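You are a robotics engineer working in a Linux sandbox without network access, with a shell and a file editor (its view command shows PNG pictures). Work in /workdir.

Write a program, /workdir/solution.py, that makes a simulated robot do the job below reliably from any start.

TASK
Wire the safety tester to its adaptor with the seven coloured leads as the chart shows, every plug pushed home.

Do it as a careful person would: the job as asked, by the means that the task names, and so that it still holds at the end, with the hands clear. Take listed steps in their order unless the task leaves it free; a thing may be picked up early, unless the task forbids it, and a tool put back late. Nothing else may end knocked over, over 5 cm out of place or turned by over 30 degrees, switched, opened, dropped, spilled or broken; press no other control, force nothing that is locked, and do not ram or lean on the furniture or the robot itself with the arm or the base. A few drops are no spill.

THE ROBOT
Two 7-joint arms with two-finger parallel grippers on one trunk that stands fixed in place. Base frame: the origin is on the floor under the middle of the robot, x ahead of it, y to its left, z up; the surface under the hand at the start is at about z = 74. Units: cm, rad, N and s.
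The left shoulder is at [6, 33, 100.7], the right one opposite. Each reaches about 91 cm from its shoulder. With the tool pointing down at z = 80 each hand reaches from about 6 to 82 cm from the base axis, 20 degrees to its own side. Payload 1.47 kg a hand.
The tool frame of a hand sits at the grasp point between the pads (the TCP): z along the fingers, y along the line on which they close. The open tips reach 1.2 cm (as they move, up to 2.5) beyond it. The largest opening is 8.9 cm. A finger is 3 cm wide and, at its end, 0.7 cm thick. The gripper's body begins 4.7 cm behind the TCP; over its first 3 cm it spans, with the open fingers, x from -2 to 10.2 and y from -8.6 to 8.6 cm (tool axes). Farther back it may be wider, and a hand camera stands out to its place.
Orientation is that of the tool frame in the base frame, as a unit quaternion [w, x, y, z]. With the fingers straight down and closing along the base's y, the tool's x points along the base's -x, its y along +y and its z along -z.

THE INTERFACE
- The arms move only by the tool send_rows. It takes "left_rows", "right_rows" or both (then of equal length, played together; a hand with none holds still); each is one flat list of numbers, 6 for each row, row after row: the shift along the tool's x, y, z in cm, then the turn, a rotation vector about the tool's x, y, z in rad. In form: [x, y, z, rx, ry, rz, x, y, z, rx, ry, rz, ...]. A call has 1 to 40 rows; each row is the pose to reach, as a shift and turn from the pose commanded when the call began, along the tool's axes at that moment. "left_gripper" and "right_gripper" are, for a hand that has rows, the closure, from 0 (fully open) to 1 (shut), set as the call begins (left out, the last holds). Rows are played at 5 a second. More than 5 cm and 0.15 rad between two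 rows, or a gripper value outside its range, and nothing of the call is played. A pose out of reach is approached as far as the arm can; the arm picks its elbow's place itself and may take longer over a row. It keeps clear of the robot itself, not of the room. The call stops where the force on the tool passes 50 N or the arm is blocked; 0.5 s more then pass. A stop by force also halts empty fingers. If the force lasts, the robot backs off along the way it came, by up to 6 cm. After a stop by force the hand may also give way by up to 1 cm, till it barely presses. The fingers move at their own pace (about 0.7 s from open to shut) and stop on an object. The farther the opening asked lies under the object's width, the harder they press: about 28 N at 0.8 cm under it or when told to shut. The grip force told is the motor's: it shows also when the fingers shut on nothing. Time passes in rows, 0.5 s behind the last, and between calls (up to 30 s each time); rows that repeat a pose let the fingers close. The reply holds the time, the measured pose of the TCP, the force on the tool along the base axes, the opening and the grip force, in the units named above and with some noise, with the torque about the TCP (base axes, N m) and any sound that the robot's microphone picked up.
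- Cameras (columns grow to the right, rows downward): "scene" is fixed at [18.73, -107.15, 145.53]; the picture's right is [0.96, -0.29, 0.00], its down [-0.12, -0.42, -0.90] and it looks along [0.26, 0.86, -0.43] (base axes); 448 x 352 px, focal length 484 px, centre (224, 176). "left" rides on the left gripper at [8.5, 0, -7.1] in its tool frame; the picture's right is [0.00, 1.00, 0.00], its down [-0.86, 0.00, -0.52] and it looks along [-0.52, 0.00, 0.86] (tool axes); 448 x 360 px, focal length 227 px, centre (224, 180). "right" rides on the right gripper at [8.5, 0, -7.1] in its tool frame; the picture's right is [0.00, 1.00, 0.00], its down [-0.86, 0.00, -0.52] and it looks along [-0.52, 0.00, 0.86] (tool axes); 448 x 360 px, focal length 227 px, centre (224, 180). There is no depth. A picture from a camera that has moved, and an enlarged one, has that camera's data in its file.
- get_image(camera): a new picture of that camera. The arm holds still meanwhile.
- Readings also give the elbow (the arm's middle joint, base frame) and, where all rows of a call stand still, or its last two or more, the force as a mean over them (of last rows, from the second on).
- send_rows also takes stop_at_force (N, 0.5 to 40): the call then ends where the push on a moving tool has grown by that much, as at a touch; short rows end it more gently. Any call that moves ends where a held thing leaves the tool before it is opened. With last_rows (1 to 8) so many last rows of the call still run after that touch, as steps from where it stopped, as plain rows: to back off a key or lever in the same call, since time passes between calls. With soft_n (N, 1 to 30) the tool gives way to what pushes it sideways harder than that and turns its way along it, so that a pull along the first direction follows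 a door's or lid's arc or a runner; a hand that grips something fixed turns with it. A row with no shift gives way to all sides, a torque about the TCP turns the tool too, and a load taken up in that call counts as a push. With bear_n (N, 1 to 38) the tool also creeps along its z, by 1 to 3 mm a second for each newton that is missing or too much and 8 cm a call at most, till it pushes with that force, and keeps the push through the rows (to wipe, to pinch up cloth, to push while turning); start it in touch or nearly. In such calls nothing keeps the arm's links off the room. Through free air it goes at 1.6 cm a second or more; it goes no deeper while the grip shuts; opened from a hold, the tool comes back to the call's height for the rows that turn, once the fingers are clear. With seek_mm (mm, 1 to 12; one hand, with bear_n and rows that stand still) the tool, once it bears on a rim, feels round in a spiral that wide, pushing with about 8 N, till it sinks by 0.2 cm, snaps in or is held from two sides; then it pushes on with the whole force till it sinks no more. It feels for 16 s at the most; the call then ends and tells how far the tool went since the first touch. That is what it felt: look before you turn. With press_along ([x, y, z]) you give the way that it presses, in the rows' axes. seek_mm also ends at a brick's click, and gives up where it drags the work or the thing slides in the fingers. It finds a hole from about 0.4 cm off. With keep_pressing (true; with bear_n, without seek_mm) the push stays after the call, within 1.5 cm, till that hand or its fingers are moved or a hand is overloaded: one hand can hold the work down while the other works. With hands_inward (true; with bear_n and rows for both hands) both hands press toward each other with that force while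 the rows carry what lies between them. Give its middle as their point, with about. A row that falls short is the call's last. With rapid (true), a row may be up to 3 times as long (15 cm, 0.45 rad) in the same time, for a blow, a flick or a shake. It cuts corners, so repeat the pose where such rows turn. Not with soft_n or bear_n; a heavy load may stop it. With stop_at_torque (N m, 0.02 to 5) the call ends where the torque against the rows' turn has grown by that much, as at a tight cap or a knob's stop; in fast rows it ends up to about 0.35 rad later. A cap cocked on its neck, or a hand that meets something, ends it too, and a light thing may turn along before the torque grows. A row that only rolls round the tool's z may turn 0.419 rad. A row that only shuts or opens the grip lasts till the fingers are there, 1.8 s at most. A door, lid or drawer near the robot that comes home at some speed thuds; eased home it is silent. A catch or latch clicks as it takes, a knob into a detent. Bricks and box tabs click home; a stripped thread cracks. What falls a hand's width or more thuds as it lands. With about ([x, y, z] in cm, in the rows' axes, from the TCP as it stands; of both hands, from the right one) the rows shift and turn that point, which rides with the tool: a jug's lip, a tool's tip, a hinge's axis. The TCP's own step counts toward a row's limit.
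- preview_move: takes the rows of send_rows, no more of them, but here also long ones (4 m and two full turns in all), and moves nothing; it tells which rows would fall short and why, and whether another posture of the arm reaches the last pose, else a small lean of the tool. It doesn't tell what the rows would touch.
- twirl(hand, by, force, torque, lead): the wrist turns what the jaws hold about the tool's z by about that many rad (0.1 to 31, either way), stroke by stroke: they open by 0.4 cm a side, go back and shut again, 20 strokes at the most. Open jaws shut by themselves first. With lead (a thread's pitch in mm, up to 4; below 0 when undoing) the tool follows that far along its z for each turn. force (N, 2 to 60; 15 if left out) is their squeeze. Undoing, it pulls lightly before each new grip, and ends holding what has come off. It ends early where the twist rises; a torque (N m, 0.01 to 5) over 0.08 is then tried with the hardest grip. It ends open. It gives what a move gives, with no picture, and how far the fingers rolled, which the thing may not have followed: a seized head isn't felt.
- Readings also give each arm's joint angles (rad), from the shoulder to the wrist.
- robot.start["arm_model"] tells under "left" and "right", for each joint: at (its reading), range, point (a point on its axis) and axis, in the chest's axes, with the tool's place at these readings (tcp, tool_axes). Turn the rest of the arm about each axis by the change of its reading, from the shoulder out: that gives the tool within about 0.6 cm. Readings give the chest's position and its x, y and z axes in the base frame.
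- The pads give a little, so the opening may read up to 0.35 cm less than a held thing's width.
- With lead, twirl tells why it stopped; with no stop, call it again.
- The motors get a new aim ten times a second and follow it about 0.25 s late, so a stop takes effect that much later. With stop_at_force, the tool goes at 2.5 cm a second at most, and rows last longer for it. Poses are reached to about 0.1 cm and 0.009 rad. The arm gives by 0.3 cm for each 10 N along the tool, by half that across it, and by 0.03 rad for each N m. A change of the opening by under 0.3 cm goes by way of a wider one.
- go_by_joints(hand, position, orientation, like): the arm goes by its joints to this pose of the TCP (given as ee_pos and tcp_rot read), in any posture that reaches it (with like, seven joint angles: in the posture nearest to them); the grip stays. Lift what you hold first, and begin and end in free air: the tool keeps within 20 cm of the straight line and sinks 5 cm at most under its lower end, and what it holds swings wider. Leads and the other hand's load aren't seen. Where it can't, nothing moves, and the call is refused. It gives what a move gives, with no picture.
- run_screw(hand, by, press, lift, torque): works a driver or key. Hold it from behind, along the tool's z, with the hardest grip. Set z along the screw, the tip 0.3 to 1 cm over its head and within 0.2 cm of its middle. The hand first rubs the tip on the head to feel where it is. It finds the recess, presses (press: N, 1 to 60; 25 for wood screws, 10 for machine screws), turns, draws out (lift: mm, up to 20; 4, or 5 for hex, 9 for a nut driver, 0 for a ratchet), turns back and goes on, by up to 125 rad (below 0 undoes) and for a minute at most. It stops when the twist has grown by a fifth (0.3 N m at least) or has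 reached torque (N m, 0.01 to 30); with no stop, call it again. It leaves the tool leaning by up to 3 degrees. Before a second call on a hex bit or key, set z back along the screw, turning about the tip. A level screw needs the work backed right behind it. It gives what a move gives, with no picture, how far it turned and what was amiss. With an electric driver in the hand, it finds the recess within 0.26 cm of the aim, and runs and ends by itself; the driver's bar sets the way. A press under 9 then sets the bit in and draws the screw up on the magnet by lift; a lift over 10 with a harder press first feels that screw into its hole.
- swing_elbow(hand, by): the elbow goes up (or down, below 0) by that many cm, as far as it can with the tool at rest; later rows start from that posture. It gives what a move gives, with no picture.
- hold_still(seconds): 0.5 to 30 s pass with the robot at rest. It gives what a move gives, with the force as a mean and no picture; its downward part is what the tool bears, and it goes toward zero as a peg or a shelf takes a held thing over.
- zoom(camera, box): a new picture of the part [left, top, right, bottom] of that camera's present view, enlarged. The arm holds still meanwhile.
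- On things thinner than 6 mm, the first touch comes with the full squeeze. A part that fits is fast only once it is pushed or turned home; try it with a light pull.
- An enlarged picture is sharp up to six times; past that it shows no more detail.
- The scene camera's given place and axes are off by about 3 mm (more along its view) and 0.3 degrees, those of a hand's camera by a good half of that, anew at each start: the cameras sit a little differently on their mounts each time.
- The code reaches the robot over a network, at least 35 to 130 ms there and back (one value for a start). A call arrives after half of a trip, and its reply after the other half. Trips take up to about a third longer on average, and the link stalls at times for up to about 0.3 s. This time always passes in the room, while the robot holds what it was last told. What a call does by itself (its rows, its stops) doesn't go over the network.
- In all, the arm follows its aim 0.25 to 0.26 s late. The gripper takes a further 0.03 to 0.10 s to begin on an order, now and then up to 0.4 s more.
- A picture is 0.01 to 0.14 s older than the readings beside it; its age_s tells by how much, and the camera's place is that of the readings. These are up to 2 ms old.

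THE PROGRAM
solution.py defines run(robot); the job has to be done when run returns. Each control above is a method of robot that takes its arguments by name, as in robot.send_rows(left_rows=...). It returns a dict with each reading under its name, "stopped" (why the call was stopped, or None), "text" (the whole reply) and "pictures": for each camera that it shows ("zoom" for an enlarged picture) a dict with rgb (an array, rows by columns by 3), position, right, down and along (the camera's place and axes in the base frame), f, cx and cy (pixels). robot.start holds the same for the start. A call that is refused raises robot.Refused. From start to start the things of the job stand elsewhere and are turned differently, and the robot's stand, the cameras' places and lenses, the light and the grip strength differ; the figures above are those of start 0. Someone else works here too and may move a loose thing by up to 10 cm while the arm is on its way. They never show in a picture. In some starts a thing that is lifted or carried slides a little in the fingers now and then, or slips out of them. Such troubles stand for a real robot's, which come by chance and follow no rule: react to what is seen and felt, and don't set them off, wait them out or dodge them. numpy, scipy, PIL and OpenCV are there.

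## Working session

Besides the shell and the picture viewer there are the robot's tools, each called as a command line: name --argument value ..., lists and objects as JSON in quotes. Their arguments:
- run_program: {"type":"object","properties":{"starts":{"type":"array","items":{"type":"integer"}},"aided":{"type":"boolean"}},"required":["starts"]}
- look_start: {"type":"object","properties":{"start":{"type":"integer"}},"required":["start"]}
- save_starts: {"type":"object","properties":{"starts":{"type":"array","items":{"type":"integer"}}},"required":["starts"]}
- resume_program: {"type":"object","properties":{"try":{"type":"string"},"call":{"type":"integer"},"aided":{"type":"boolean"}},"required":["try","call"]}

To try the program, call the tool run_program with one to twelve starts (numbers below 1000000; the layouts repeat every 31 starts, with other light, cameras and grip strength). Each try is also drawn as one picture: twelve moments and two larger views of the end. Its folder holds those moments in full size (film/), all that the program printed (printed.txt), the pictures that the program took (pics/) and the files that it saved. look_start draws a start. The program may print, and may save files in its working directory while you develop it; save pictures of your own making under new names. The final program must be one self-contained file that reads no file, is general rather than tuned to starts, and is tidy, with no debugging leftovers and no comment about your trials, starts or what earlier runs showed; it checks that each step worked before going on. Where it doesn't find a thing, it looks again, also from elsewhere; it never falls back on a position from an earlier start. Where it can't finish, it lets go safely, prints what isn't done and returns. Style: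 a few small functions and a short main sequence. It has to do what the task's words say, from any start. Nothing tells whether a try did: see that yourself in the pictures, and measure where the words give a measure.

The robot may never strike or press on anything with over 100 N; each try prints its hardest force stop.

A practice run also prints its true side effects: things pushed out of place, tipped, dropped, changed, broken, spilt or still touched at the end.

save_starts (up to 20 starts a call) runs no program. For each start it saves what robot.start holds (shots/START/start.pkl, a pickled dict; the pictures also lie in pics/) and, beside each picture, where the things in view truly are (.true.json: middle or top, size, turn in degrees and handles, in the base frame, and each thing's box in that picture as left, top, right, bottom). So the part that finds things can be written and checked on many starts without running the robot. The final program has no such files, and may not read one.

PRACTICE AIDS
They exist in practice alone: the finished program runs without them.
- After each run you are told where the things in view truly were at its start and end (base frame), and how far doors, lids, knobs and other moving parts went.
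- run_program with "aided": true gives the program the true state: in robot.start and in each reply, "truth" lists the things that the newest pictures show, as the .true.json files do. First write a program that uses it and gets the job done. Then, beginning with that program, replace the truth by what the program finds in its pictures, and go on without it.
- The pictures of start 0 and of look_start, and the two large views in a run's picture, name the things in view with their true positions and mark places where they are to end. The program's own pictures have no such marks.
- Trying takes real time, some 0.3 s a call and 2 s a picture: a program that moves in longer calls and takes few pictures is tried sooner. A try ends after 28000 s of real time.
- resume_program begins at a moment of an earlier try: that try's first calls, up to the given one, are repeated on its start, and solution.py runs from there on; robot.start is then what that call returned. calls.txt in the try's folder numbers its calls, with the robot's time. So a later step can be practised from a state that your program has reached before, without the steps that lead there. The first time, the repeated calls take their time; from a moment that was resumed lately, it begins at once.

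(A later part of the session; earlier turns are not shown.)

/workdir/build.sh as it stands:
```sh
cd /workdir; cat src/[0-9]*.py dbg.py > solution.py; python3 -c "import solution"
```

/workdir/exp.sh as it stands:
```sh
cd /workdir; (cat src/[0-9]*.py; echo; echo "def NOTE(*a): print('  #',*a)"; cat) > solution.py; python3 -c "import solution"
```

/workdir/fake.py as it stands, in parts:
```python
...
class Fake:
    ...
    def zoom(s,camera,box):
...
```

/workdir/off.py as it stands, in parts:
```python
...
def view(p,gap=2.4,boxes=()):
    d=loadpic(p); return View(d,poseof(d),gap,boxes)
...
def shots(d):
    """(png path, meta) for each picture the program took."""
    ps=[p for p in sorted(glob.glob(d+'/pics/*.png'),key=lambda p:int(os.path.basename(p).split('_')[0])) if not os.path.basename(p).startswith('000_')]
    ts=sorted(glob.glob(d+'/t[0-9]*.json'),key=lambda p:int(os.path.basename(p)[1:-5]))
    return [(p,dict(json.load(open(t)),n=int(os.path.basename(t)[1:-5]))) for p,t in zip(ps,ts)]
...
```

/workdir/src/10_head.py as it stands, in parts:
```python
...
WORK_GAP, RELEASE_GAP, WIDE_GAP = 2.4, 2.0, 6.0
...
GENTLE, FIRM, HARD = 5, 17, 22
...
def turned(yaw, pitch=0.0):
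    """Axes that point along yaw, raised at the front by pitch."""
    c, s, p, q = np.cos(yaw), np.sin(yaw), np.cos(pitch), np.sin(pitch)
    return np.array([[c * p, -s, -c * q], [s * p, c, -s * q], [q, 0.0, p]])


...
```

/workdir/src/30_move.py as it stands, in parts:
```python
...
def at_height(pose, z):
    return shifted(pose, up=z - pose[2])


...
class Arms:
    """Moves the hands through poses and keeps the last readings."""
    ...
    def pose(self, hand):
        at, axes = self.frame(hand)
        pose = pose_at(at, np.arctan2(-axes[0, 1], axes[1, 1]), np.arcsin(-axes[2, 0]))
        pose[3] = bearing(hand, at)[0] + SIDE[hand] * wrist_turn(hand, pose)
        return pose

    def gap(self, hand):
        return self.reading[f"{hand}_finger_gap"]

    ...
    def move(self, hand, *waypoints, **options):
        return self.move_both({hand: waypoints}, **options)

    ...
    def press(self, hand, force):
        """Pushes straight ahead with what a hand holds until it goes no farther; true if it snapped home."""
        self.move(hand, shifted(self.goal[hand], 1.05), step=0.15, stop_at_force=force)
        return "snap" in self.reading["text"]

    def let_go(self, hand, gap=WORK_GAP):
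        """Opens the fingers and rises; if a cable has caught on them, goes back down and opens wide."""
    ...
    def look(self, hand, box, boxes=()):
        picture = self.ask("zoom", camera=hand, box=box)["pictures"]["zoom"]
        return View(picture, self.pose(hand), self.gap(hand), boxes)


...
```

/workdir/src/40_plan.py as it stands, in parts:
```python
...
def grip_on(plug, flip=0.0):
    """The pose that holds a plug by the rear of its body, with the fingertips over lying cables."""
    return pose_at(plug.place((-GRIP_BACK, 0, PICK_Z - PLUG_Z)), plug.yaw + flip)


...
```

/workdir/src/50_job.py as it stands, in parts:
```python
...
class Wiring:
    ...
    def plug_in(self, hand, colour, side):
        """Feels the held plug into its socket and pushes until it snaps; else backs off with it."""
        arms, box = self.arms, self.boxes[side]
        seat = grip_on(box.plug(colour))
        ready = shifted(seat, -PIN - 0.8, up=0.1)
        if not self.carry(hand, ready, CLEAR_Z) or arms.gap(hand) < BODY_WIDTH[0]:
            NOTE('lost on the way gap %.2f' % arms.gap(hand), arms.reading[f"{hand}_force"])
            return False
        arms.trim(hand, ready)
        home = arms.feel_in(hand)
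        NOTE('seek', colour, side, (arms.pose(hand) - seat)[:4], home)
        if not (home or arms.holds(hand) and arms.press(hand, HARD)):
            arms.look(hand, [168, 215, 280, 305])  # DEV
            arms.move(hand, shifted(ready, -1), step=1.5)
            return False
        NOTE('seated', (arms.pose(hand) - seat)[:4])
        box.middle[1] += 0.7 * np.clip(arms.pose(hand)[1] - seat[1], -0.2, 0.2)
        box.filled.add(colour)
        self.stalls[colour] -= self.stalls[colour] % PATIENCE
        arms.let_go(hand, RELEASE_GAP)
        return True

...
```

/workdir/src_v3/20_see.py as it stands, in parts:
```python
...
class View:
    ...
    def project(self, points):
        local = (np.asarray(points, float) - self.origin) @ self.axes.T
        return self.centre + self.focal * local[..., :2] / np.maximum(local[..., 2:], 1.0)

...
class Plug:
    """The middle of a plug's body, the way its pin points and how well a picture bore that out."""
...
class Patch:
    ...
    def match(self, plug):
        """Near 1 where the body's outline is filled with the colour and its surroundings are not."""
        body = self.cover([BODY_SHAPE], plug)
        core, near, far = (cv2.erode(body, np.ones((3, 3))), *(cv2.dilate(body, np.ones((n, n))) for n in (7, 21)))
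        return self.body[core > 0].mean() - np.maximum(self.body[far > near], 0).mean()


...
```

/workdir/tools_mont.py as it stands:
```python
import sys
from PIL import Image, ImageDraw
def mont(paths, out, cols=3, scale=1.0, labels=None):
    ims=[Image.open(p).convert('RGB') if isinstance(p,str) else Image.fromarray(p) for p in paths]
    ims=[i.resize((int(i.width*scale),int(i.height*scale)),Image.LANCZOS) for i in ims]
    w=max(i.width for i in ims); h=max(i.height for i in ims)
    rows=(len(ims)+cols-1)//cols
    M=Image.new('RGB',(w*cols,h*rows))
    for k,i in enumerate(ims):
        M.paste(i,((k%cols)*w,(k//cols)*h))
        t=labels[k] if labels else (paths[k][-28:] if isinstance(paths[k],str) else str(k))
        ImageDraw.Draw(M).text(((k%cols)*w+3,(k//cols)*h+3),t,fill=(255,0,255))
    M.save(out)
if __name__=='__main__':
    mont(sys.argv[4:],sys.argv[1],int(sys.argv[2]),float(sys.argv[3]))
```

```bash
cd /workdir && ls runs/019_start19/pics; python3 - <<'E'
import glob
from PIL import Image
ps=sorted(glob.glob('runs/019_start19/pics/*zoom.png'))[-2:]
im=Image.new('RGB',(1792,720))
for i,p in enumerate(ps): im.paste(Image.open(p).resize((896,720),Image.LANCZOS),(896*i,0))
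im.save('tmp/a.png')
E
```

```text
026_zoom.json
026_zoom.png
028_zoom.json
028_zoom.png
```

View /workdir/tmp/a.png

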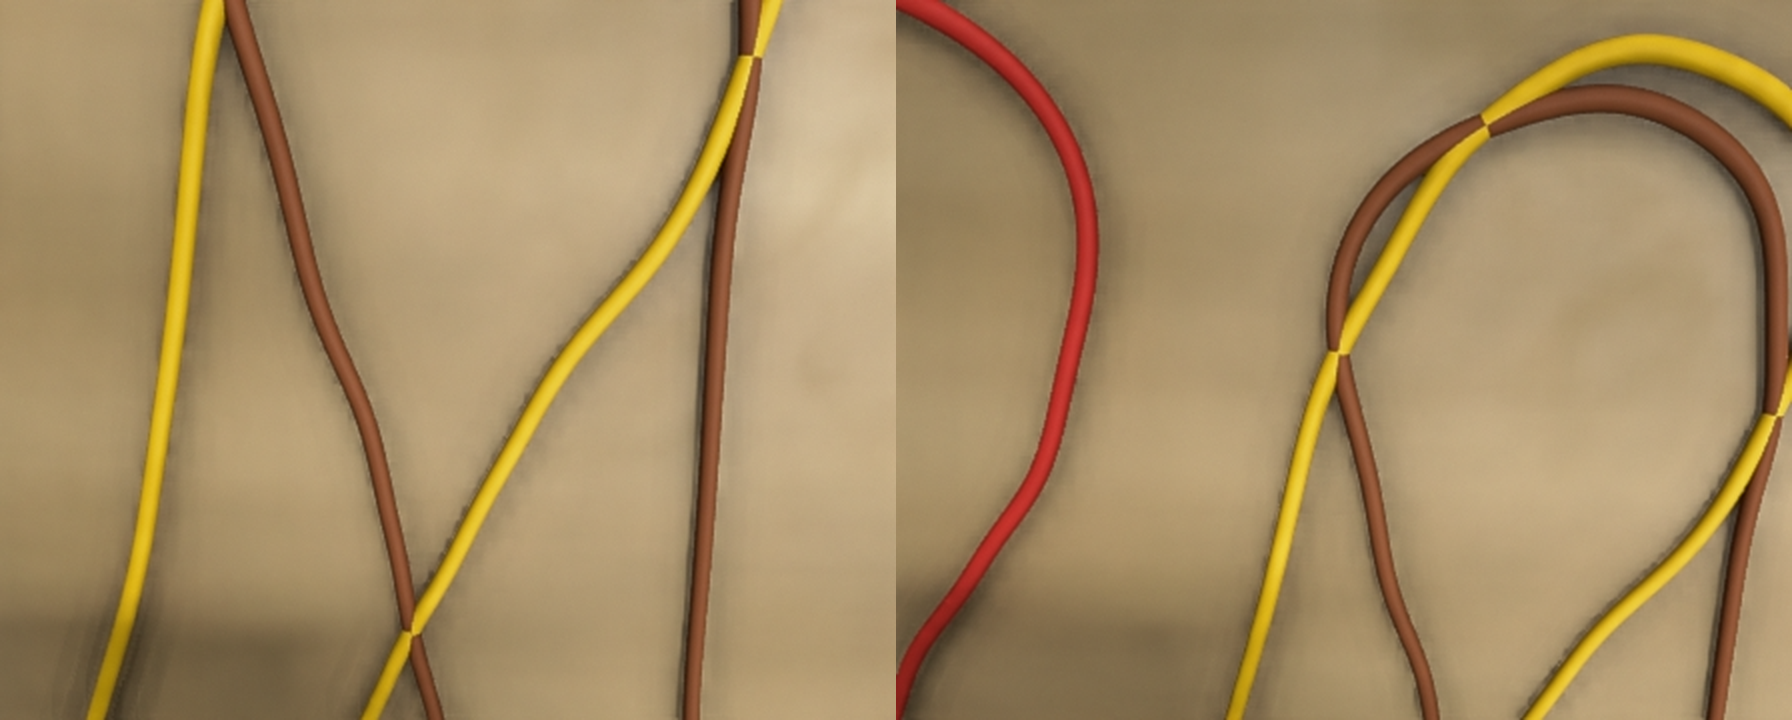

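```bash
cd /workdir && sh build.sh; python3 brief.py 015_start2 | cut -c1-170 | head -60; python3 maps.py 015_start2 0,4,8,12,14,16,18,20,22,24,28,34
```

```text
0/13 bla>L (58,17 0.0) for bro l lay(54,23 0.5)
1/28 bla>R (58,12 -0.0) for bro l lay(55,17 0.3) MEND
2/45 whi>L (58,5 0.1) for bro l lay(43,22 1.3)
3/60 whi>R (58,-0 0.1) for bro r lay(49,13 0.4)
4/76 yel>R (57,-18 -0.3) for bro r lay(49,-26 -1.0)
5/92 yel>L (59,-13 -0.2) for bro r lay(52,-21 -0.9)
6/108 bro>L (52,-7 -0.2) l HOME
7/126 bro>R (51,-13 -0.2) r HOME
8/144 FAR yel>L (45,-5 1.9) l draw[8] g0.26 tow(41,-19)
9/168 yel>L (53,-26 -1.7) r HOME
10/186 yel>R (51,-31 -1.7) r HOME
11/205 red>L (56,-28 0.8) rf lay(38,-15 4.4)
12/220 red>L (39,-14 1.3) l HOME
13/238 red>R (58,-31 -1.0) r HOME
14/256 whi>R (51,14 0.5) nr l lay(38,-9 -0.7)
15/272 whi>L (43,22 1.1) l HOME
16/290 whi>R (39,-12 -1.1) r HOME
17/307 bla>R (57,17 0.3) nr l lay(38,-4 -0.7)
18/323 bla>L (56,23 0.3) l HOME
19/341 bla>R (38,-6 -0.9) r g1.68
20/354 bla>R (39,-6 -0.9) r g1.67
21/366 bla>R (39,-6 -0.9) r draw[8] g0.28 tow(44,-34)
22/382 gre>R (54,0 2.0) for bla l T g1.69
23/395 bla>R (44,-31 -2.2) r noseek(-0.6,0.1,0.3) HOME
24/415 gre>R (53,1 2.0) l T g1.64
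25/428 gre>R (53,1 2.0) l T draw[8] notow e0.0
26/437 FAR gre>R (46,-6 1.7) l T draw[8] notow e0.0
27/456 FAR gre>R (46,-6 1.7) l T draw[8] notow e0.0
28/475 FAR gre>R (46,-6 1.7) l T draw[8] touch@490(close_on) g0.54 touch@493(draw_out) tow(47,-4) touch@495(let_go) HOOK touch@497(let_go) HOOK touch@499(let_go) HOOK
29/506 gre>R (52,6 1.6) l T lay(42,2 0.7)
30/521 gre>R (43,3 1.2) l T g1.68
31/533 gre>R (43,3 1.2) l T g1.68
32/545 gre>R (43,3 1.2) l T draw[8] g0.72 notow e1.0
33/558 gre>L (59,10 0.8) for blu nohand T draw[8] g0.25 touch@565(draw_out) tow(55,5)
34/572 gre>L (58,9 0.9) for blu nohand T draw[8] touch@576(close_on) g2.37 notow e1.0
35/583 gre>L (58,9 0.9) for blu nohand T draw[8] g0.30 touch@590(draw_out) tow(53,2)
36/597 blu>L (56,-44 -0.4) nr r lay(38,-12 0.4)
37/613 blu>R (54,-48 -0.8) r HOME
38/631 blu>L (39,-12 1.1) l HOME MEND
39/650 FAR gre>L (44,4 0.9) l T draw[8] touch@664(close_on) g2.40 notow e1.0
40/671 FAR gre>R (49,-11 -0.5) r T draw[8] notow e0.0
41/690 FAR gre>R (49,-11 -0.5) r T draw[8] g0.28 touch@707(draw_out) tow(54,7)
42/714 gre>R (43,5 1.6) l T touch@718(close_on) g2.40
43/725 gre>R (43,5 1.5) l T g1.71
44/738 gre>R (44,5 1.5) l T draw[8] g0.24 touch@745(draw_out) tow(47,-10)
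45/752 gre>R (47,1 1.1) l T g1.64
46/764 gre>R (47,1 1.1) l T lay(39,1 0.7)
47/780 gre>R (40,2 0.7) r T HOME
48/798 gre>L (52,3 1.4) l T noseek(-0.3,-0.2,0.0) touch@810(press) touch@812(plug_in) touch@813(carry) touch@814(carry) lay(40,1 1.3)FAILED
49/821 FAR gre>L (60,6 1.2) nohand T draw[8] notow e0.0
50/840 FAR gre>L (60,6 1.2) nohand T draw[8] notow e0.0
51/859 FAR gre>L (60,4 1.2) nohand T draw[8] notow e0.0
52/878 FAR gre>L (61,6 0.9) nohand T draw[8] notow e0.0
53/897 FAR gre>L (60,6 1.1) nohand T draw[8] notow e0.0 MEND
54/917 FAR gre>L (61,6 0.9) nohand T draw[8] notow e0.0
55/936 FAR gre>L (60,4 0.9) nohand T draw[8] g0.25 touch@953(draw_out) tow(48,-4) touch@955(let_go) HOOK
56/962 FAR gre>L (61,6 0.7) nohand T draw[8] g0.25 touch@979(draw_out) tow(56,1)
57/986 FAR gre>L (60,6 0.7) nohand T draw[8] g0.23 touch@1003(draw_out) tow(56,2)
58/1010 FAR gre>L (61,6 0.7) nohand T draw[8] g0.25 touch@1027(draw_out) tow(56,2) MEND
59/1035 FAR gre>L (60,6 0.9) nohand T draw[8] g0.25 touch@1051(draw_out) tow(56,1)
80
```

View /workdir/tmp/a.png

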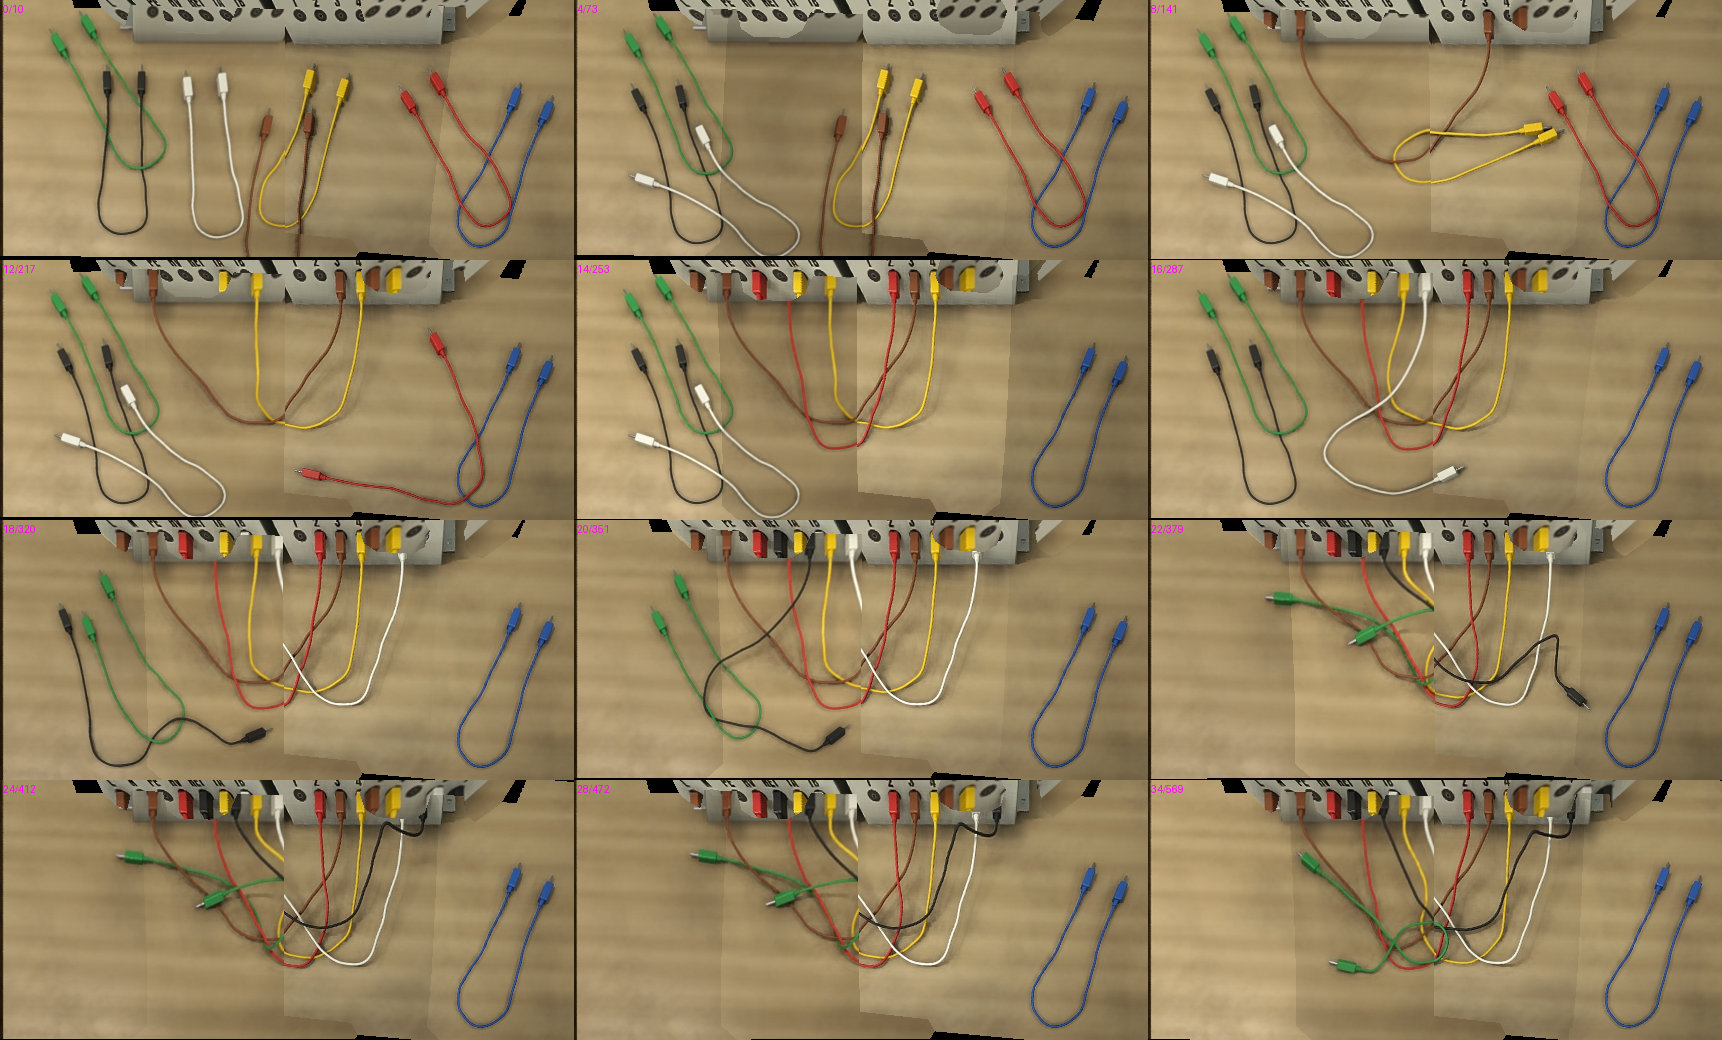

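```bash
cd /workdir && cat > odd.sh <<'E'
# sh odd.sh 015 : only the steps that weren't routine
for d in $(ls -d runs/$1_* | sed 's/runs\///' | sort -t t -k3 -n); do case " $2 " in *" ${d##*start} "*) continue;; esac
python3 brief.py $d > tmp/b.txt; echo "== $d $(wc -l < tmp/b.txt) steps"
sed -E 's/( touch@[0-9]+\(press\))? P\b//g; s/ MEND//' tmp/b.txt | grep -vE '^[0-9]+/[0-9]+ [a-z]+>[LR] \([^)]*\)( for [a-z]+| nr)? [lr]f? (HOME|lay\([^)]*\))$' | cut -c1-200 | head -${3:-14}; done
E
sh odd.sh 015 "2 19"
```

```text
== 015_start1 32 steps
0/14 bla>L (60,20 -0.1) for bro nohand draw[8] g0.12 tow(42,24)
2/44 whi>L (60,8 0.0) for bro nohand draw[8] g0.26 tow(35,14)
3/58 whi>R (60,3 0.0) for bro nohand draw[8] g0.30 tow(38,7)
4/72 bro>L (60,-5 -0.2) nohand draw[8] g0.25 tow(47,6)
5/85 bro>L (52,1 -0.7) l noseek(-0.4,0.2,0.3) HOME
18/311 gre>R (56,1 -0.3) r T COVERED draw[8] g0.57 notow e1.0
19/326 gre>R (56,0 -0.4) r T COVERED draw[8] touch@332(close_on) g0.26 tow(40,7)
20/342 gre>R (44,7 0.2) r T g1.71
21/355 gre>R (44,7 0.2) r T g1.70
22/368 gre>R (44,7 0.2) r T draw[8] g0.28 tow(37,-21)
23/381 FAR gre>L (47,8 1.1) l T draw[8] touch@395(close_on) notow e1.0
24/404 FAR gre>L (47,9 1.2) l T draw[8] g0.28 tow(33,-30)
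25/428 gre>R (36,-20 0.7) l T lay(38,-23 0.0)
26/444 gre>R (40,-23 -0.1) r T HOME
== 015_start5 24 steps
9/161 yel>R (54,-33 -1.0) r noseek(-0.6,-0.1,-0.1) HOME
== 015_start6 37 steps
4/77 yel>R (59,-22 0.3) for bro nohand draw[8] g0.26 tow(50,-32)
13/227 gre>R (49,11 0.5) nr l touch@231(close_on) lay(38,-12 -0.7)
17/294 red>R (58,-38 0.0) r touch@298(close_on) HOME
24/412 blu>L (39,-13 0.4) l g1.68
25/424 blu>L (39,-13 0.4) l g1.69
26/436 blu>L (39,-13 0.4) l draw[8] touch@440(close_on) g2.41 notow e1.0
27/447 FAR blu>L (35,-14 -3.1) l draw[8] touch@461(close_on) g1.68 notow e1.0
28/471 FAR blu>L (36,-14 -2.7) r draw[8] touch@485(close_on) g2.42 notow e1.0
29/493 FAR blu>L (36,-14 -2.7) r draw[8] g1.62 notow e1.0
30/516 FAR blu>L (41,-12 1.2) l draw[8] touch@531(close_on) g1.67 notow e1.0
31/540 blu>L (40,-13 0.7) l g1.68
32/553 blu>L (39,-13 0.8) l g1.66
33/566 blu>L (39,-13 0.8) l draw[8] touch@570(close_on) notow e1.0
34/579 blu>L (39,-14 0.8) l draw[8] g0.67 notow e1.0
== 015_start8 32 steps
9/163 yel>L (52,-18 -1.0) l touch@167(close_on) g2.39
10/174 yel>L (53,-18 -1.0) r touch@178(close_on) g2.39
11/185 yel>L (53,-18 -1.0) r draw[8] g0.26 tow(38,-11)
24/402 bla>R (39,-2 -0.3) r g1.65
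25/415 bla>R (39,-2 -0.2) r g1.67
26/428 bla>R (39,-2 -0.2) r draw[8] g0.72 notow e1.0
27/440 FAR bla>R (38,-0 2.3) l draw[8] touch@455(close_on) notow e1.0
== 015_start10 28 steps
8/142 whi>R (50,13 0.3) for yel l T lay(44,20 0.9)
12/209 red>L (61,-19 -0.3) nr nohand draw[8] g0.31 tow(37,12)
15/260 whi>R (45,21 0.9) nr l T lay(41,-6 -0.4)
16/276 whi>L (44,27 0.9) l T HOME
17/294 whi>R (42,-5 -0.9) r T HOME
27/467 blu>L (39,4 0.8) l HOME touch@513(close_on) touch@581(close_on)
== 015_start12 28 steps
11/192 whi>L (46,20 1.2) l touch@196(close_on) HOME
20/347 yel>R (43,-29 -1.6) r touch@351(close_on) HOME
22/380 red>R (44,-39 -1.2) r noseek(-0.3,0.0,-0.7) touch@391(press) lay(50,-31 -0.5)
== 015_start14 44 steps
3/60 whi>R (60,14 0.0) for bro nohand draw[8] g0.29 tow(41,18)
11/192 whi>L (53,32 1.2) l noseek(-0.4,0.1,0.3) touch@203(press) lay(41,30 1.3)
14/249 FAR gre>R (45,1 -1.8) nr r draw[8] touch@263(close_on) g0.00 notow e1.0
15/272 FAR gre>R (44,14 2.9) nr l draw[8] notow e0.0
16/293 FAR gre>R (44,14 2.9) nr l draw[8] notow e0.0
17/314 FAR gre>R (44,14 2.9) nr l draw[8] notow e0.0
18/335 FAR gre>R (48,16 -0.7) nr r draw[8] notow e0.0
19/354 FAR gre>R (44,14 2.9) nr l draw[8] notow e0.0
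20/375 FAR gre>R (44,14 2.9) nr l draw[8] notow e0.0
21/396 FAR gre>R (44,14 2.9) nr l draw[8] notow e0.0
22/418 FAR gre>R (45,2 -1.2) nr r draw[8] touch@432(close_on) g2.41 notow e1.0
26/491 bla>R (58,27 -0.5) nr nohand draw[8] g0.24 tow(35,9)
27/506 bla>R (42,20 1.2) nr l CROWDED draw[8] g0.30 tow(37,-6)
29/538 bla>R (39,9 1.9) l movedNone
== 015_start16 36 steps
10/174 red>L (58,-35 0.3) nohand draw[8] g0.07 notow e1.0
11/186 red>L (58,-35 0.3) nohand draw[8] g0.28 tow(34,-15)
13/216 blu>L (46,-22 0.8) for red l T lay(39,-23 1.1)
18/299 gre>R (53,9 0.2) nr l CROWDED draw[8] g0.22 tow(33,-17)
20/331 gre>R (45,-6 0.0) r CROWDED draw[8] g0.68 notow e1.0
21/345 gre>R (45,-6 0.0) r CROWDED draw[8] g0.26 tow(34,-13)
22/361 gre>R (37,-11 0.7) r noseek(0.2,0.1,-0.7) touch@373(press) lay(38,-16 0.0)
23/383 FAR gre>L (39,-16 2.8) r draw[8] touch@398(close_on) g2.39 notow e1.0
24/406 FAR gre>R (37,-32 -0.5) r draw[8] g0.27 tow(48,-51)
26/448 gre>R (49,-51 -1.6) r noseek(-0.3,0.0,0.4) touch@460(press) lay(52,-50 -1.3)
30/519 blu>L (48,-42 -0.3) nr r T COVERED draw[8] g0.16 tow(36,-7)
31/535 blu>R (36,-41 -1.4) r T HOME
32/552 blu>L (40,-16 -1.0) l T touch@556(close_on) g2.40
33/563 blu>L (40,-16 -1.0) l T HOME
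== 015_start17 29 steps
9/158 yel>L (56,-22 -0.8) r SLIP@166
10/173 yel>L (57,-23 -0.8) r g0.60
13/218 red>L (48,-0 0.1) l noseek(-0.8,-0.2,0.3) touch@230(press) lay(46,-4 -0.2)
20/338 gre>L (63,23 -0.3) l noseek(-0.8,-0.1,0.1) HOME
22/374 bla>L (56,24 0.2) l T lay(54,16 0.0)
23/390 bla>L (55,16 0.1) r T HOME
24/407 bla>R (53,-7 -0.9) r T COVERED draw[8] g0.24 tow(39,-12)
25/423 bla>R (45,-10 0.4) r T HOME
== 015_start18 35 steps
4/76 bla>R (68,24 0.2) for bro nohand draw[8] g0.28 tow(52,26)
11/189 whi>R (54,5 0.5) nr l T lay(51,-13 -0.4)
12/204 whi>L (48,16 1.0) r T touch@208(close_on) g2.40
13/215 whi>L (48,16 0.9) r T HOME
14/233 whi>R (53,-14 -0.4) r T HOME
16/265 gre>L (50,26 0.9) l noseek(-0.5,-0.1,0.2) lay(54,19 0.5)
17/287 gre>L (55,20 1.6) l touch@291(close_on) g2.42
24/397 yel>R (50,-30 -1.2) r CROWDED draw[8] notow e1.0
27/446 FAR red>L (40,-6 1.2) l draw[8] notow e0.0
28/465 FAR red>L (40,-6 0.3) l draw[8] g0.26 tow(46,8)
29/488 FAR red>L (47,3 0.5) l T draw[8] touch@502(close_on) g0.29 tow(43,-11)
30/512 red>L (51,-13 -0.2) l T noseek(-0.2,-0.1,-0.5) HOME
31/530 red>R (46,-15 -2.0) r T HOME
34/580 blu>L (43,-6 0.8) l HOME touch@636(close_on)
```

```bash
cd /workdir && cat > at.py <<'E'
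"""python3 at.py BATCH start:call,call ... : the last picture at or before each call, with the finger footprints of the next close_on"""
import sys,re
from off import *
from tools_mont import mont
ims=[];lab=[]
for a in sys.argv[2:]:
    s,cs=a.split(':'); d='runs/%s_start%s'%(sys.argv[1],s); sh=shots(d); L=open(d+'/log.txt').read().split('\n')
    for c in map(int,cs.split(',')):
        p,m=[x for x in sh if x[1]['n']<=c][-1]; v=view(p); im=v.rgb.astype(np.uint8).copy()
        for l in L:
            if re.match(r'\d+ t',l) and m['n']<int(l.split()[0])<=m['n']+2 and "stop_at_force" in l and 'close_on' in l:
                g=re.search(r'[lr] \[([-\d.]+), ([-\d.]+), ([-\d.]+)\] y([-\d.]+)',l); x,y,z,yaw=map(float,g.groups())
                for sd in (1,-1):
                    q=np.array([x,y,74.4])+np.array([(-1.5,sd*1.2,0),(1.5,sd*1.2,0),(1.5,sd*1.9,0),(-1.5,sd*1.9,0)])@turned(yaw).T
                    cv2.polylines(im,[(v.project(q)).astype(np.int32)],True,(255,0,255),1)
                s+=' z%.1f'%z
        ims.append(im); lab.append('%s %d'%(s,m['n'])); s=s.split()[0]
cols=3 if len(ims)<=6 else 4 if len(ims)<=12 else 5 if len(ims)<=20 else 6
mont(ims,'tmp/a.png',cols,min(1,1700/448/cols),lab)
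E
python3 at.py 015 6:231,298,418,440,537,570 8:167,178,408 12:196,351 16:556 18:208,291 1:348 2:348,388,527 17:179,164
```

```text
(no output)
```

View /workdir/tmp/a.png

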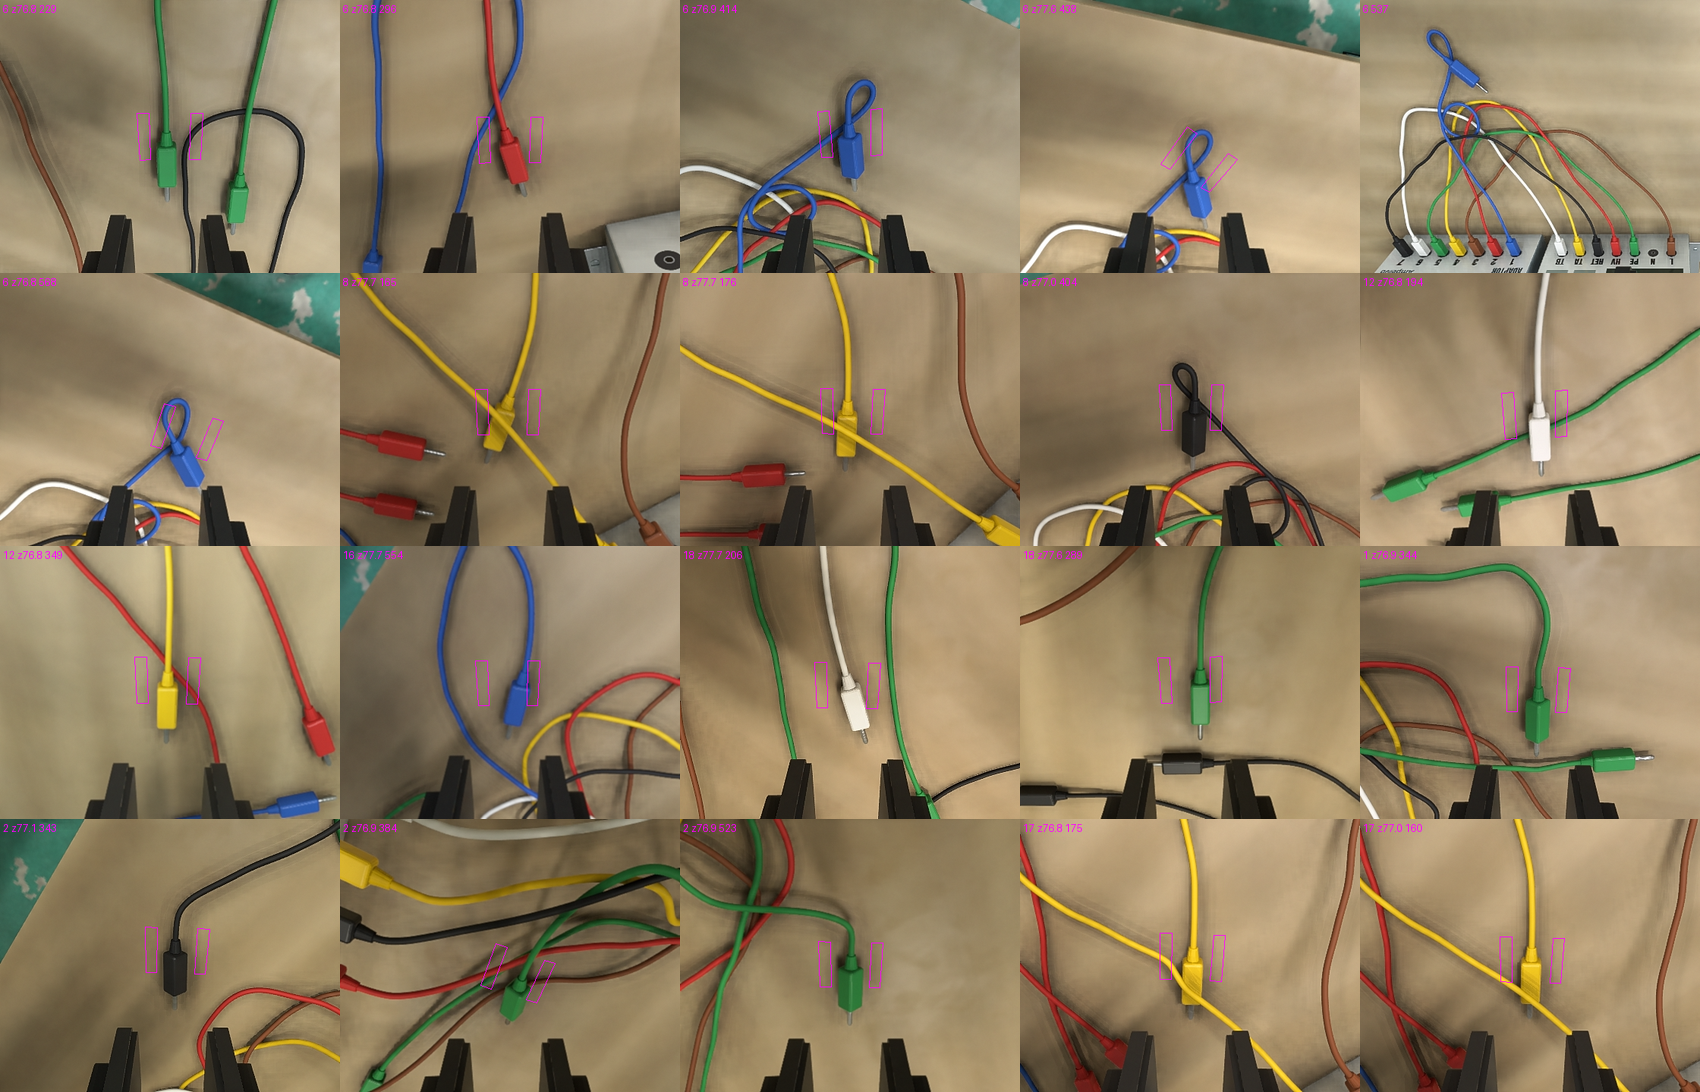

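```bash
cd /workdir && python3 - <<'E'
import re,glob,numpy as np
from off import *
from tools_mont import mont
ims=[];lab=[];err=[]
for d in sorted(glob.glob('runs/015_*')):
    L=open(d+'/log.txt').read().split('\n'); sh={m['n']:p for p,m in shots(d)}
    for i,l in enumerate(L):
        if 'zoom' in l and '[168, 215' in l:
            n=int(l.split()[0]); ims.append(view(sh[n]).rgb.astype(np.uint8)); lab.append('%s %d'%(d[14:],n))
            k=max(x for x in sh if x<n); ims.append(view(sh[k]).rgb.astype(np.uint8)); lab.append('')
            for q in L[i-3:i]: print(d[14:],re.sub(r'\S*>ask|j \[.*?\]|\{.*?\}| t\d+\.\d r\S+','',q)[:260])
        if l.startswith('   # close [') :
            v=[float(x) for x in re.findall(r'-?\d+\.\d*',l)]; g=grip_on(Plug('x',v[:3],v[3]))
            es=[]
            for q in L[i+1:i+3]:
                m=re.search(r'close_on.* [lr] \[([-\d.]+), ([-\d.]+), ([-\d.]+)\] y([-\d.]+)',q)
                if m: x=np.array(list(map(float,m.groups()))); es+=[((x[:3]-g[:3])@turned(g[3]))[1]]
            if len(es)==2: err.append(es)
err=np.abs(err); print(len(err),'lateral above/at',np.percentile(err,(50,90,99,100),0).T)
mont(ims,'tmp/a.png',6,.62,lab)
E
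```

```text
12 390  send n3  r [61.81, -11.32, 80.1] y-0.02 F[-0.8, -0.2, -0.1] g1.18  ['the right tool went since the first touch: [0.77, -0.1, -0.69]', 'stopped in row 3 (right hand): it sank and bears again, or is held from two sides; the commanded pose is now the measure
12    # seek red right [-0.27  0.   -0.7  -0.01] False
12 391  send n8  r [61.88, -11.32, 80.1] y-0.01 F[0.6, 0.4, -0.7] g1.18  ["stopped in row 8 (right hand): the force on the tool changed by as much as was asked; the commanded pose now lies on the row's line, as far along as the tool got"]
14 202  send n3  l [61.59, 3.54, 81.09] y-0.00 F[-0.3, -0.8, -0.4] g1.18  ['the left tool went since the first touch: [0.73, -0.01, 0.2]', 'stopped in row 3 (left hand): it sank and bears again, or is held from two sides; the commanded pose is now the measured on
14    # seek white left [-0.44  0.06  0.29 -0.  ] False
14 203  send n8  l [61.77, 3.52, 81.02] y0.00 F[-1.4, -0.2, -0.5] g1.18  ["stopped in row 8 (left hand): the force on the tool changed by as much as was asked; the commanded pose now lies on the row's line, as far along as the tool got"]
16 372  send n3  r [62.36, -29.68, 80.12] y-0.03 F[-1.0, 0.4, 1.2] g1.25  ['the right tool went since the first touch: [2.42, 0.12, -0.65]', 'stopped in row 3 (right hand): it sank and bears again, or is held from two sides; the commanded pose is now the measured
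16    # seek green right [ 0.25  0.12 -0.68 -0.03] False
16 373  send n8  r [62.43, -29.6, 80.05] y-0.03 F[-5.2, 1.2, 0.9] g1.25  ["stopped in row 8 (right hand): the force on the tool changed by as much as was asked; the commanded pose now lies on the row's line, as far along as the tool got"]
16 459  send n3  r [61.81, -29.79, 81.19] y-0.00 F[-1.3, -0.9, -0.4] g1.23  ['the right tool went since the first touch: [0.42, 0.01, 0.3]', 'stopped in row 3 (right hand): it sank and bears again, or is held from two sides; the commanded pose is now the measured
16    # seek green right [-0.3   0.01  0.39 -0.01] False
16 460  send n8  r [61.91, -29.8, 80.96] y-0.00 F[-0.3, -0.5, -2.6] g1.23  ["stopped in row 8 (right hand): the force on the tool changed by as much as was asked; the commanded pose now lies on the row's line, as far along as the tool got"]
17 229  send n3  l [66.47, 1.84, 81.06] y0.04 F[-1.1, 0.5, -0.2] g1.20  ['the left tool went since the first touch: [0.45, -0.17, 0.14]', 'stopped in row 3 (left hand): it sank and bears again, or is held from two sides; the commanded pose is now the measured one
17    # seek red left [-0.78 -0.16  0.26  0.04] False
17 230  send n8  l [66.53, 1.79, 80.99] y0.04 F[-0.9, 0.3, -0.5] g1.20  ["stopped in row 8 (left hand): the force on the tool changed by as much as was asked; the commanded pose now lies on the row's line, as far along as the tool got"]
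18 276  send n3  l [66.31, 9.73, 81.04] y0.01 F[-10.2, 1.5, -1.3] g1.20  ['the left tool went since the first touch: [0.4, -0.05, 0.07]']
18    # seek green left [-0.53 -0.11  0.24  0.01] False
18 277  send n8  l [66.49, 9.69, 80.96] y0.01 F[-28.8, 5.9, 4.2] g1.20  
2 809  send n3  l [61.69, 4.5, 80.84] y0.02 F[-1.3, -1.2, -2.9] g1.20  ['the left tool went since the first touch: [0.47, -0.24, -0.03]']
2    # seek green left [-0.34 -0.23  0.04  0.02] False
2 810  send n8  l [61.86, 4.67, 80.79] y0.02 F[-0.7, -0.1, -3.6] g1.20  ["stopped in row 8 (left hand): the force on the tool changed by as much as was asked; the commanded pose now lies on the row's line, as far along as the tool got"]
6 602  send n3  l [62.16, 7.54, 80.92] y0.01 F[-10.3, 4.1, 1.4] g1.20  ['the left tool went since the first touch: [0.5, -0.03, 0.1]']
6    # seek blue left [-0.11 -0.01  0.12  0.01] False
6 603  send n8  l [62.37, 7.54, 80.79] y0.02 F[-0.3, 1.1, -4.4] g1.20  ["stopped in row 7 (left hand): the force on the tool changed by as much as was asked; the commanded pose now lies on the row's line, as far along as the tool got"]
312 lateral above/at [[0.07 0.24 0.47 0.8 ]
 [0.09 0.24 0.55 0.76]]
```

View /workdir/tmp/a.png

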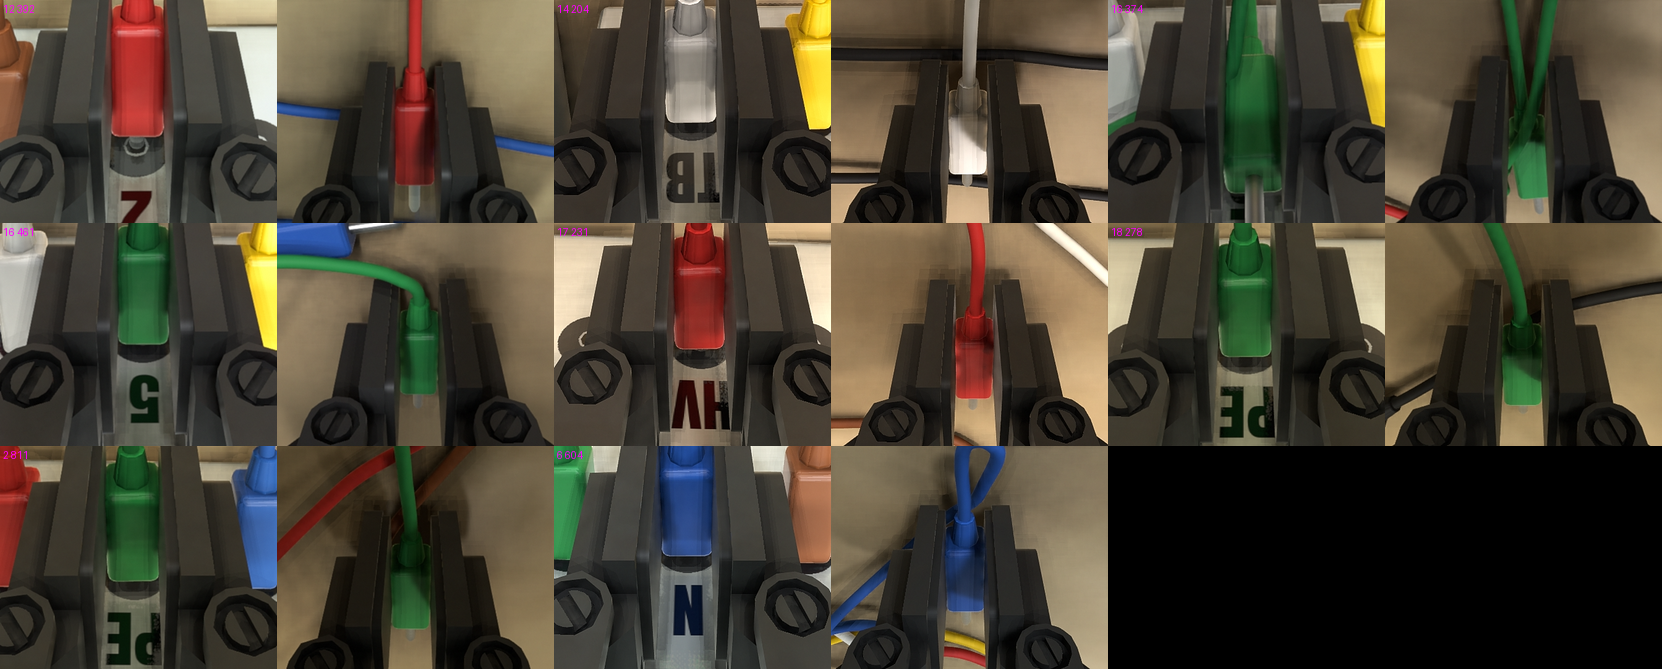

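```bash
cd /workdir && cat > tmp/e1.py <<'E'
def run(robot):
    a=Arms(robot); h='left'
    def rep(n): print(n,np.round(a.pose(h),2),a.reading[h+'_force'],a.gap(h),a.reading[h+'_grip_force'],'snap' in a.reading['text'],(a.reading['stopped'] or '')[:60]); a.look(h,[168,215,280,305])
    rep('start')
    here=a.goal[h]
    a.move(h,here,gap=a.gap(h)-0.03); rep('loose')
    a.move(h,at_height(here,80.8)); rep('level')
    a.move(h,a.goal[h],gap=0); rep('shut')
    a.press(h,HARD); rep('press')
    a.let_go(h,RELEASE_GAP); rep('up')
E
sh exp.sh < tmp/e1.py
```

```text
(no output)
```

resume_program --try "015_start14" --call 202

```text
start 14: the program ran to its end; ended at 341 s after 12 calls; force stops 0; side effects: none; picture: runs/020_start14/film.png
truly, at the start (base frame, cm): brown test lead middle [40.6, 3.6, 74.2]; brown test plug middle [54.2, 3.2, 74.6], turned -103.0 degrees; brown test plug middle [53.0, -1.9, 74.6], turned -103.0 degrees; blue test lead middle [43.9, -32.9, 74.2]; blue test plug middle [57.4, -34.3, 74.6], turned -107.0 degrees; blue test plug middle [55.9, -39.3, 74.6], turned -107.0 degrees; green test lead middle [39.3, 14.6, 74.3]; green test plug middle [51.0, 21.8, 74.6], turned -69.0 degrees; green test plug middle [52.6, 16.9, 74.6], turned -75.0 degrees; red test lead middle [40.9, -16.5, 74.4]; red test plug middle [53.4, -22.0, 74.6], turned -126.0 degrees; red test plug middle [50.4, -26.2, 74.6], turned -126.0 degrees; black test lead middle [48.1, 35.5, 74.2]; black test plug middle [61.0, 31.0, 74.6], turned -120.0 degrees; black test plug middle [58.4, 26.5, 74.6], turned -120.0 degrees; yellow test lead middle [46.0, -11.9, 74.2]
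truly, at the end (base frame, cm): brown test lead middle [52.7, 5.7, 76.0]; brown test plug middle [63.6, 20.4, 78.5], turned -90.0 degrees; brown test plug middle [63.6, -9.2, 78.5], turned -91.0 degrees; blue test lead middle [43.9, -32.9, 74.2]; blue test plug middle [57.4, -34.3, 74.6], turned -107.0 degrees; blue test plug middle [55.9, -39.3, 74.6], turned -107.0 degrees; green test lead middle [41.8, 13.9, 74.4]; green test plug middle [49.7, 25.9, 74.6], turned -21.0 degrees; green test plug middle [49.5, 22.5, 74.6], turned -31.0 degrees; red test lead middle [40.4, -17.5, 74.2]; red test plug middle [53.3, -22.2, 74.6], turned -112.0 degrees; red test plug middle [50.4, -26.2, 74.6], turned -126.0 degrees; black test lead middle [48.1, 35.5, 74.2]; black test plug middle [61.0, 31.0, 74.6], turned -120.0 degrees; black test plug middle [58.4, 26.6, 74.6], turned -119.0 degrees; yellow test lead middle [51.1, -2.6, 76.0]
start [ 6.161e+01  3.520e+00  8.109e+01 -0.000e+00 -4.000e-02] [-1.2, -0.7, -1.3] 1.22 27.9 False stopped in row 3 (left hand): it sank and bears again, or is
loose [ 6.163e+01  3.550e+00  8.100e+01 -0.000e+00 -3.000e-02] [-0.4, 0.4, 0.2] 1.22 0.1 False 
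level [ 6.161e+01  3.500e+00  8.077e+01 -0.000e+00 -3.000e-02] [-0.5, 0.4, 0.3] 1.26 0.6 False 
shut [ 6.161e+01  3.550e+00  8.072e+01  0.000e+00 -3.000e-02] [1.2, 2.3, -0.1] 1.21 24.6 False 
press [ 6.204e+01  3.530e+00  8.077e+01  0.000e+00 -5.000e-02] [-12.4, 6.8, 6.4] 1.21 24.7 False 
up [ 6.261e+01  3.590e+00  9.096e+01 -0.000e+00 -3.000e-02] [0.3, 0.3, -0.3] 1.99 0.1 False
```

resume_program --try "015_start17" --call 229

```text
start 17: the program ran to its end; ended at 373 s after 12 calls; force stops 0; side effects: none; picture: runs/021_start17/film.png
truly, at the start (base frame, cm): brown test lead middle [46.9, -11.6, 74.3]; brown test plug middle [59.9, -7.9, 74.6], turned -77.0 degrees; brown test plug middle [60.4, -13.0, 74.6], turned -89.0 degrees; blue test lead middle [54.9, -41.0, 74.2]; blue test plug middle [68.4, -42.6, 74.6], turned -108.0 degrees; blue test plug middle [66.9, -47.5, 74.6], turned -108.0 degrees; green test lead middle [52.1, 19.1, 74.2]; green test plug middle [65.3, 15.8, 74.6], turned -115.0 degrees; green test plug middle [63.1, 11.1, 74.6], turned -115.0 degrees; red test lead middle [49.0, -27.0, 74.3]; red test plug middle [61.9, -29.3, 74.6], turned -110.0 degrees; red test plug middle [61.0, -34.5, 74.6], turned -111.0 degrees; black test lead middle [42.6, 26.4, 74.3]; black test plug middle [55.9, 23.7, 74.6], turned -113.0 degrees; black test plug middle [53.9, 18.9, 74.6], turned -113.0 degrees; yellow test lead middle [42.7, -18.5, 74.3]
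truly, at the end (base frame, cm): brown test lead middle [57.8, -4.4, 75.8]; brown test plug middle [68.6, 10.4, 78.5], turned -90.0 degrees; brown test plug middle [68.6, -19.2, 78.5], turned -91.0 degrees; blue test lead middle [54.9, -41.0, 74.2]; blue test plug middle [68.4, -42.6, 74.6], turned -108.0 degrees; blue test plug middle [66.9, -47.5, 74.6], turned -108.0 degrees; green test lead middle [49.4, 21.4, 74.5]; green test plug middle [63.4, 22.9, 74.7], turned -104.0 degrees; green test plug middle [61.7, 16.6, 74.6], turned -95.0 degrees; red test lead middle [57.3, -9.4, 75.0]; red test plug middle [68.6, 2.0, 78.5], turned 30.0 degrees; red test plug middle [59.1, -30.9, 74.6], turned 177.0 degrees; black test lead middle [42.6, 26.4, 74.3]; black test plug middle [55.9, 23.7, 74.6], turned -113.0 degrees; black test plug middle [53.9, 18.9, 74.6], turned -112.0 degrees; yellow test lead middle [58.6, -11.2, 76.4]
start [ 6.649e+01  1.840e+00  8.105e+01  4.000e-02 -6.000e-02] [-1.3, 0.3, -0.1] 1.21 28.1 False stopped in row 3 (left hand): it sank and bears again, or is
loose [ 6.653e+01  1.880e+00  8.104e+01  4.000e-02 -6.000e-02] [-0.7, 0.9, -0.4] 1.23 0.0 False 
level [ 6.652e+01  1.870e+00  8.082e+01  4.000e-02 -6.000e-02] [-0.4, -0.4, 0.1] 1.23 0.1 False 
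shut [ 6.652e+01  1.850e+00  8.080e+01  4.000e-02 -6.000e-02] [-1.2, 0.5, 1.4] 1.2 27.9 False 
press [ 6.714e+01  1.850e+00  8.084e+01  3.000e-02 -6.000e-02] [-13.3, 3.8, 7.4] 1.2 28.0 True 
up [ 6.735e+01  1.960e+00  9.098e+01  4.000e-02 -6.000e-02] [0.5, 0.5, 0.5] 1.97 0.0 False
```

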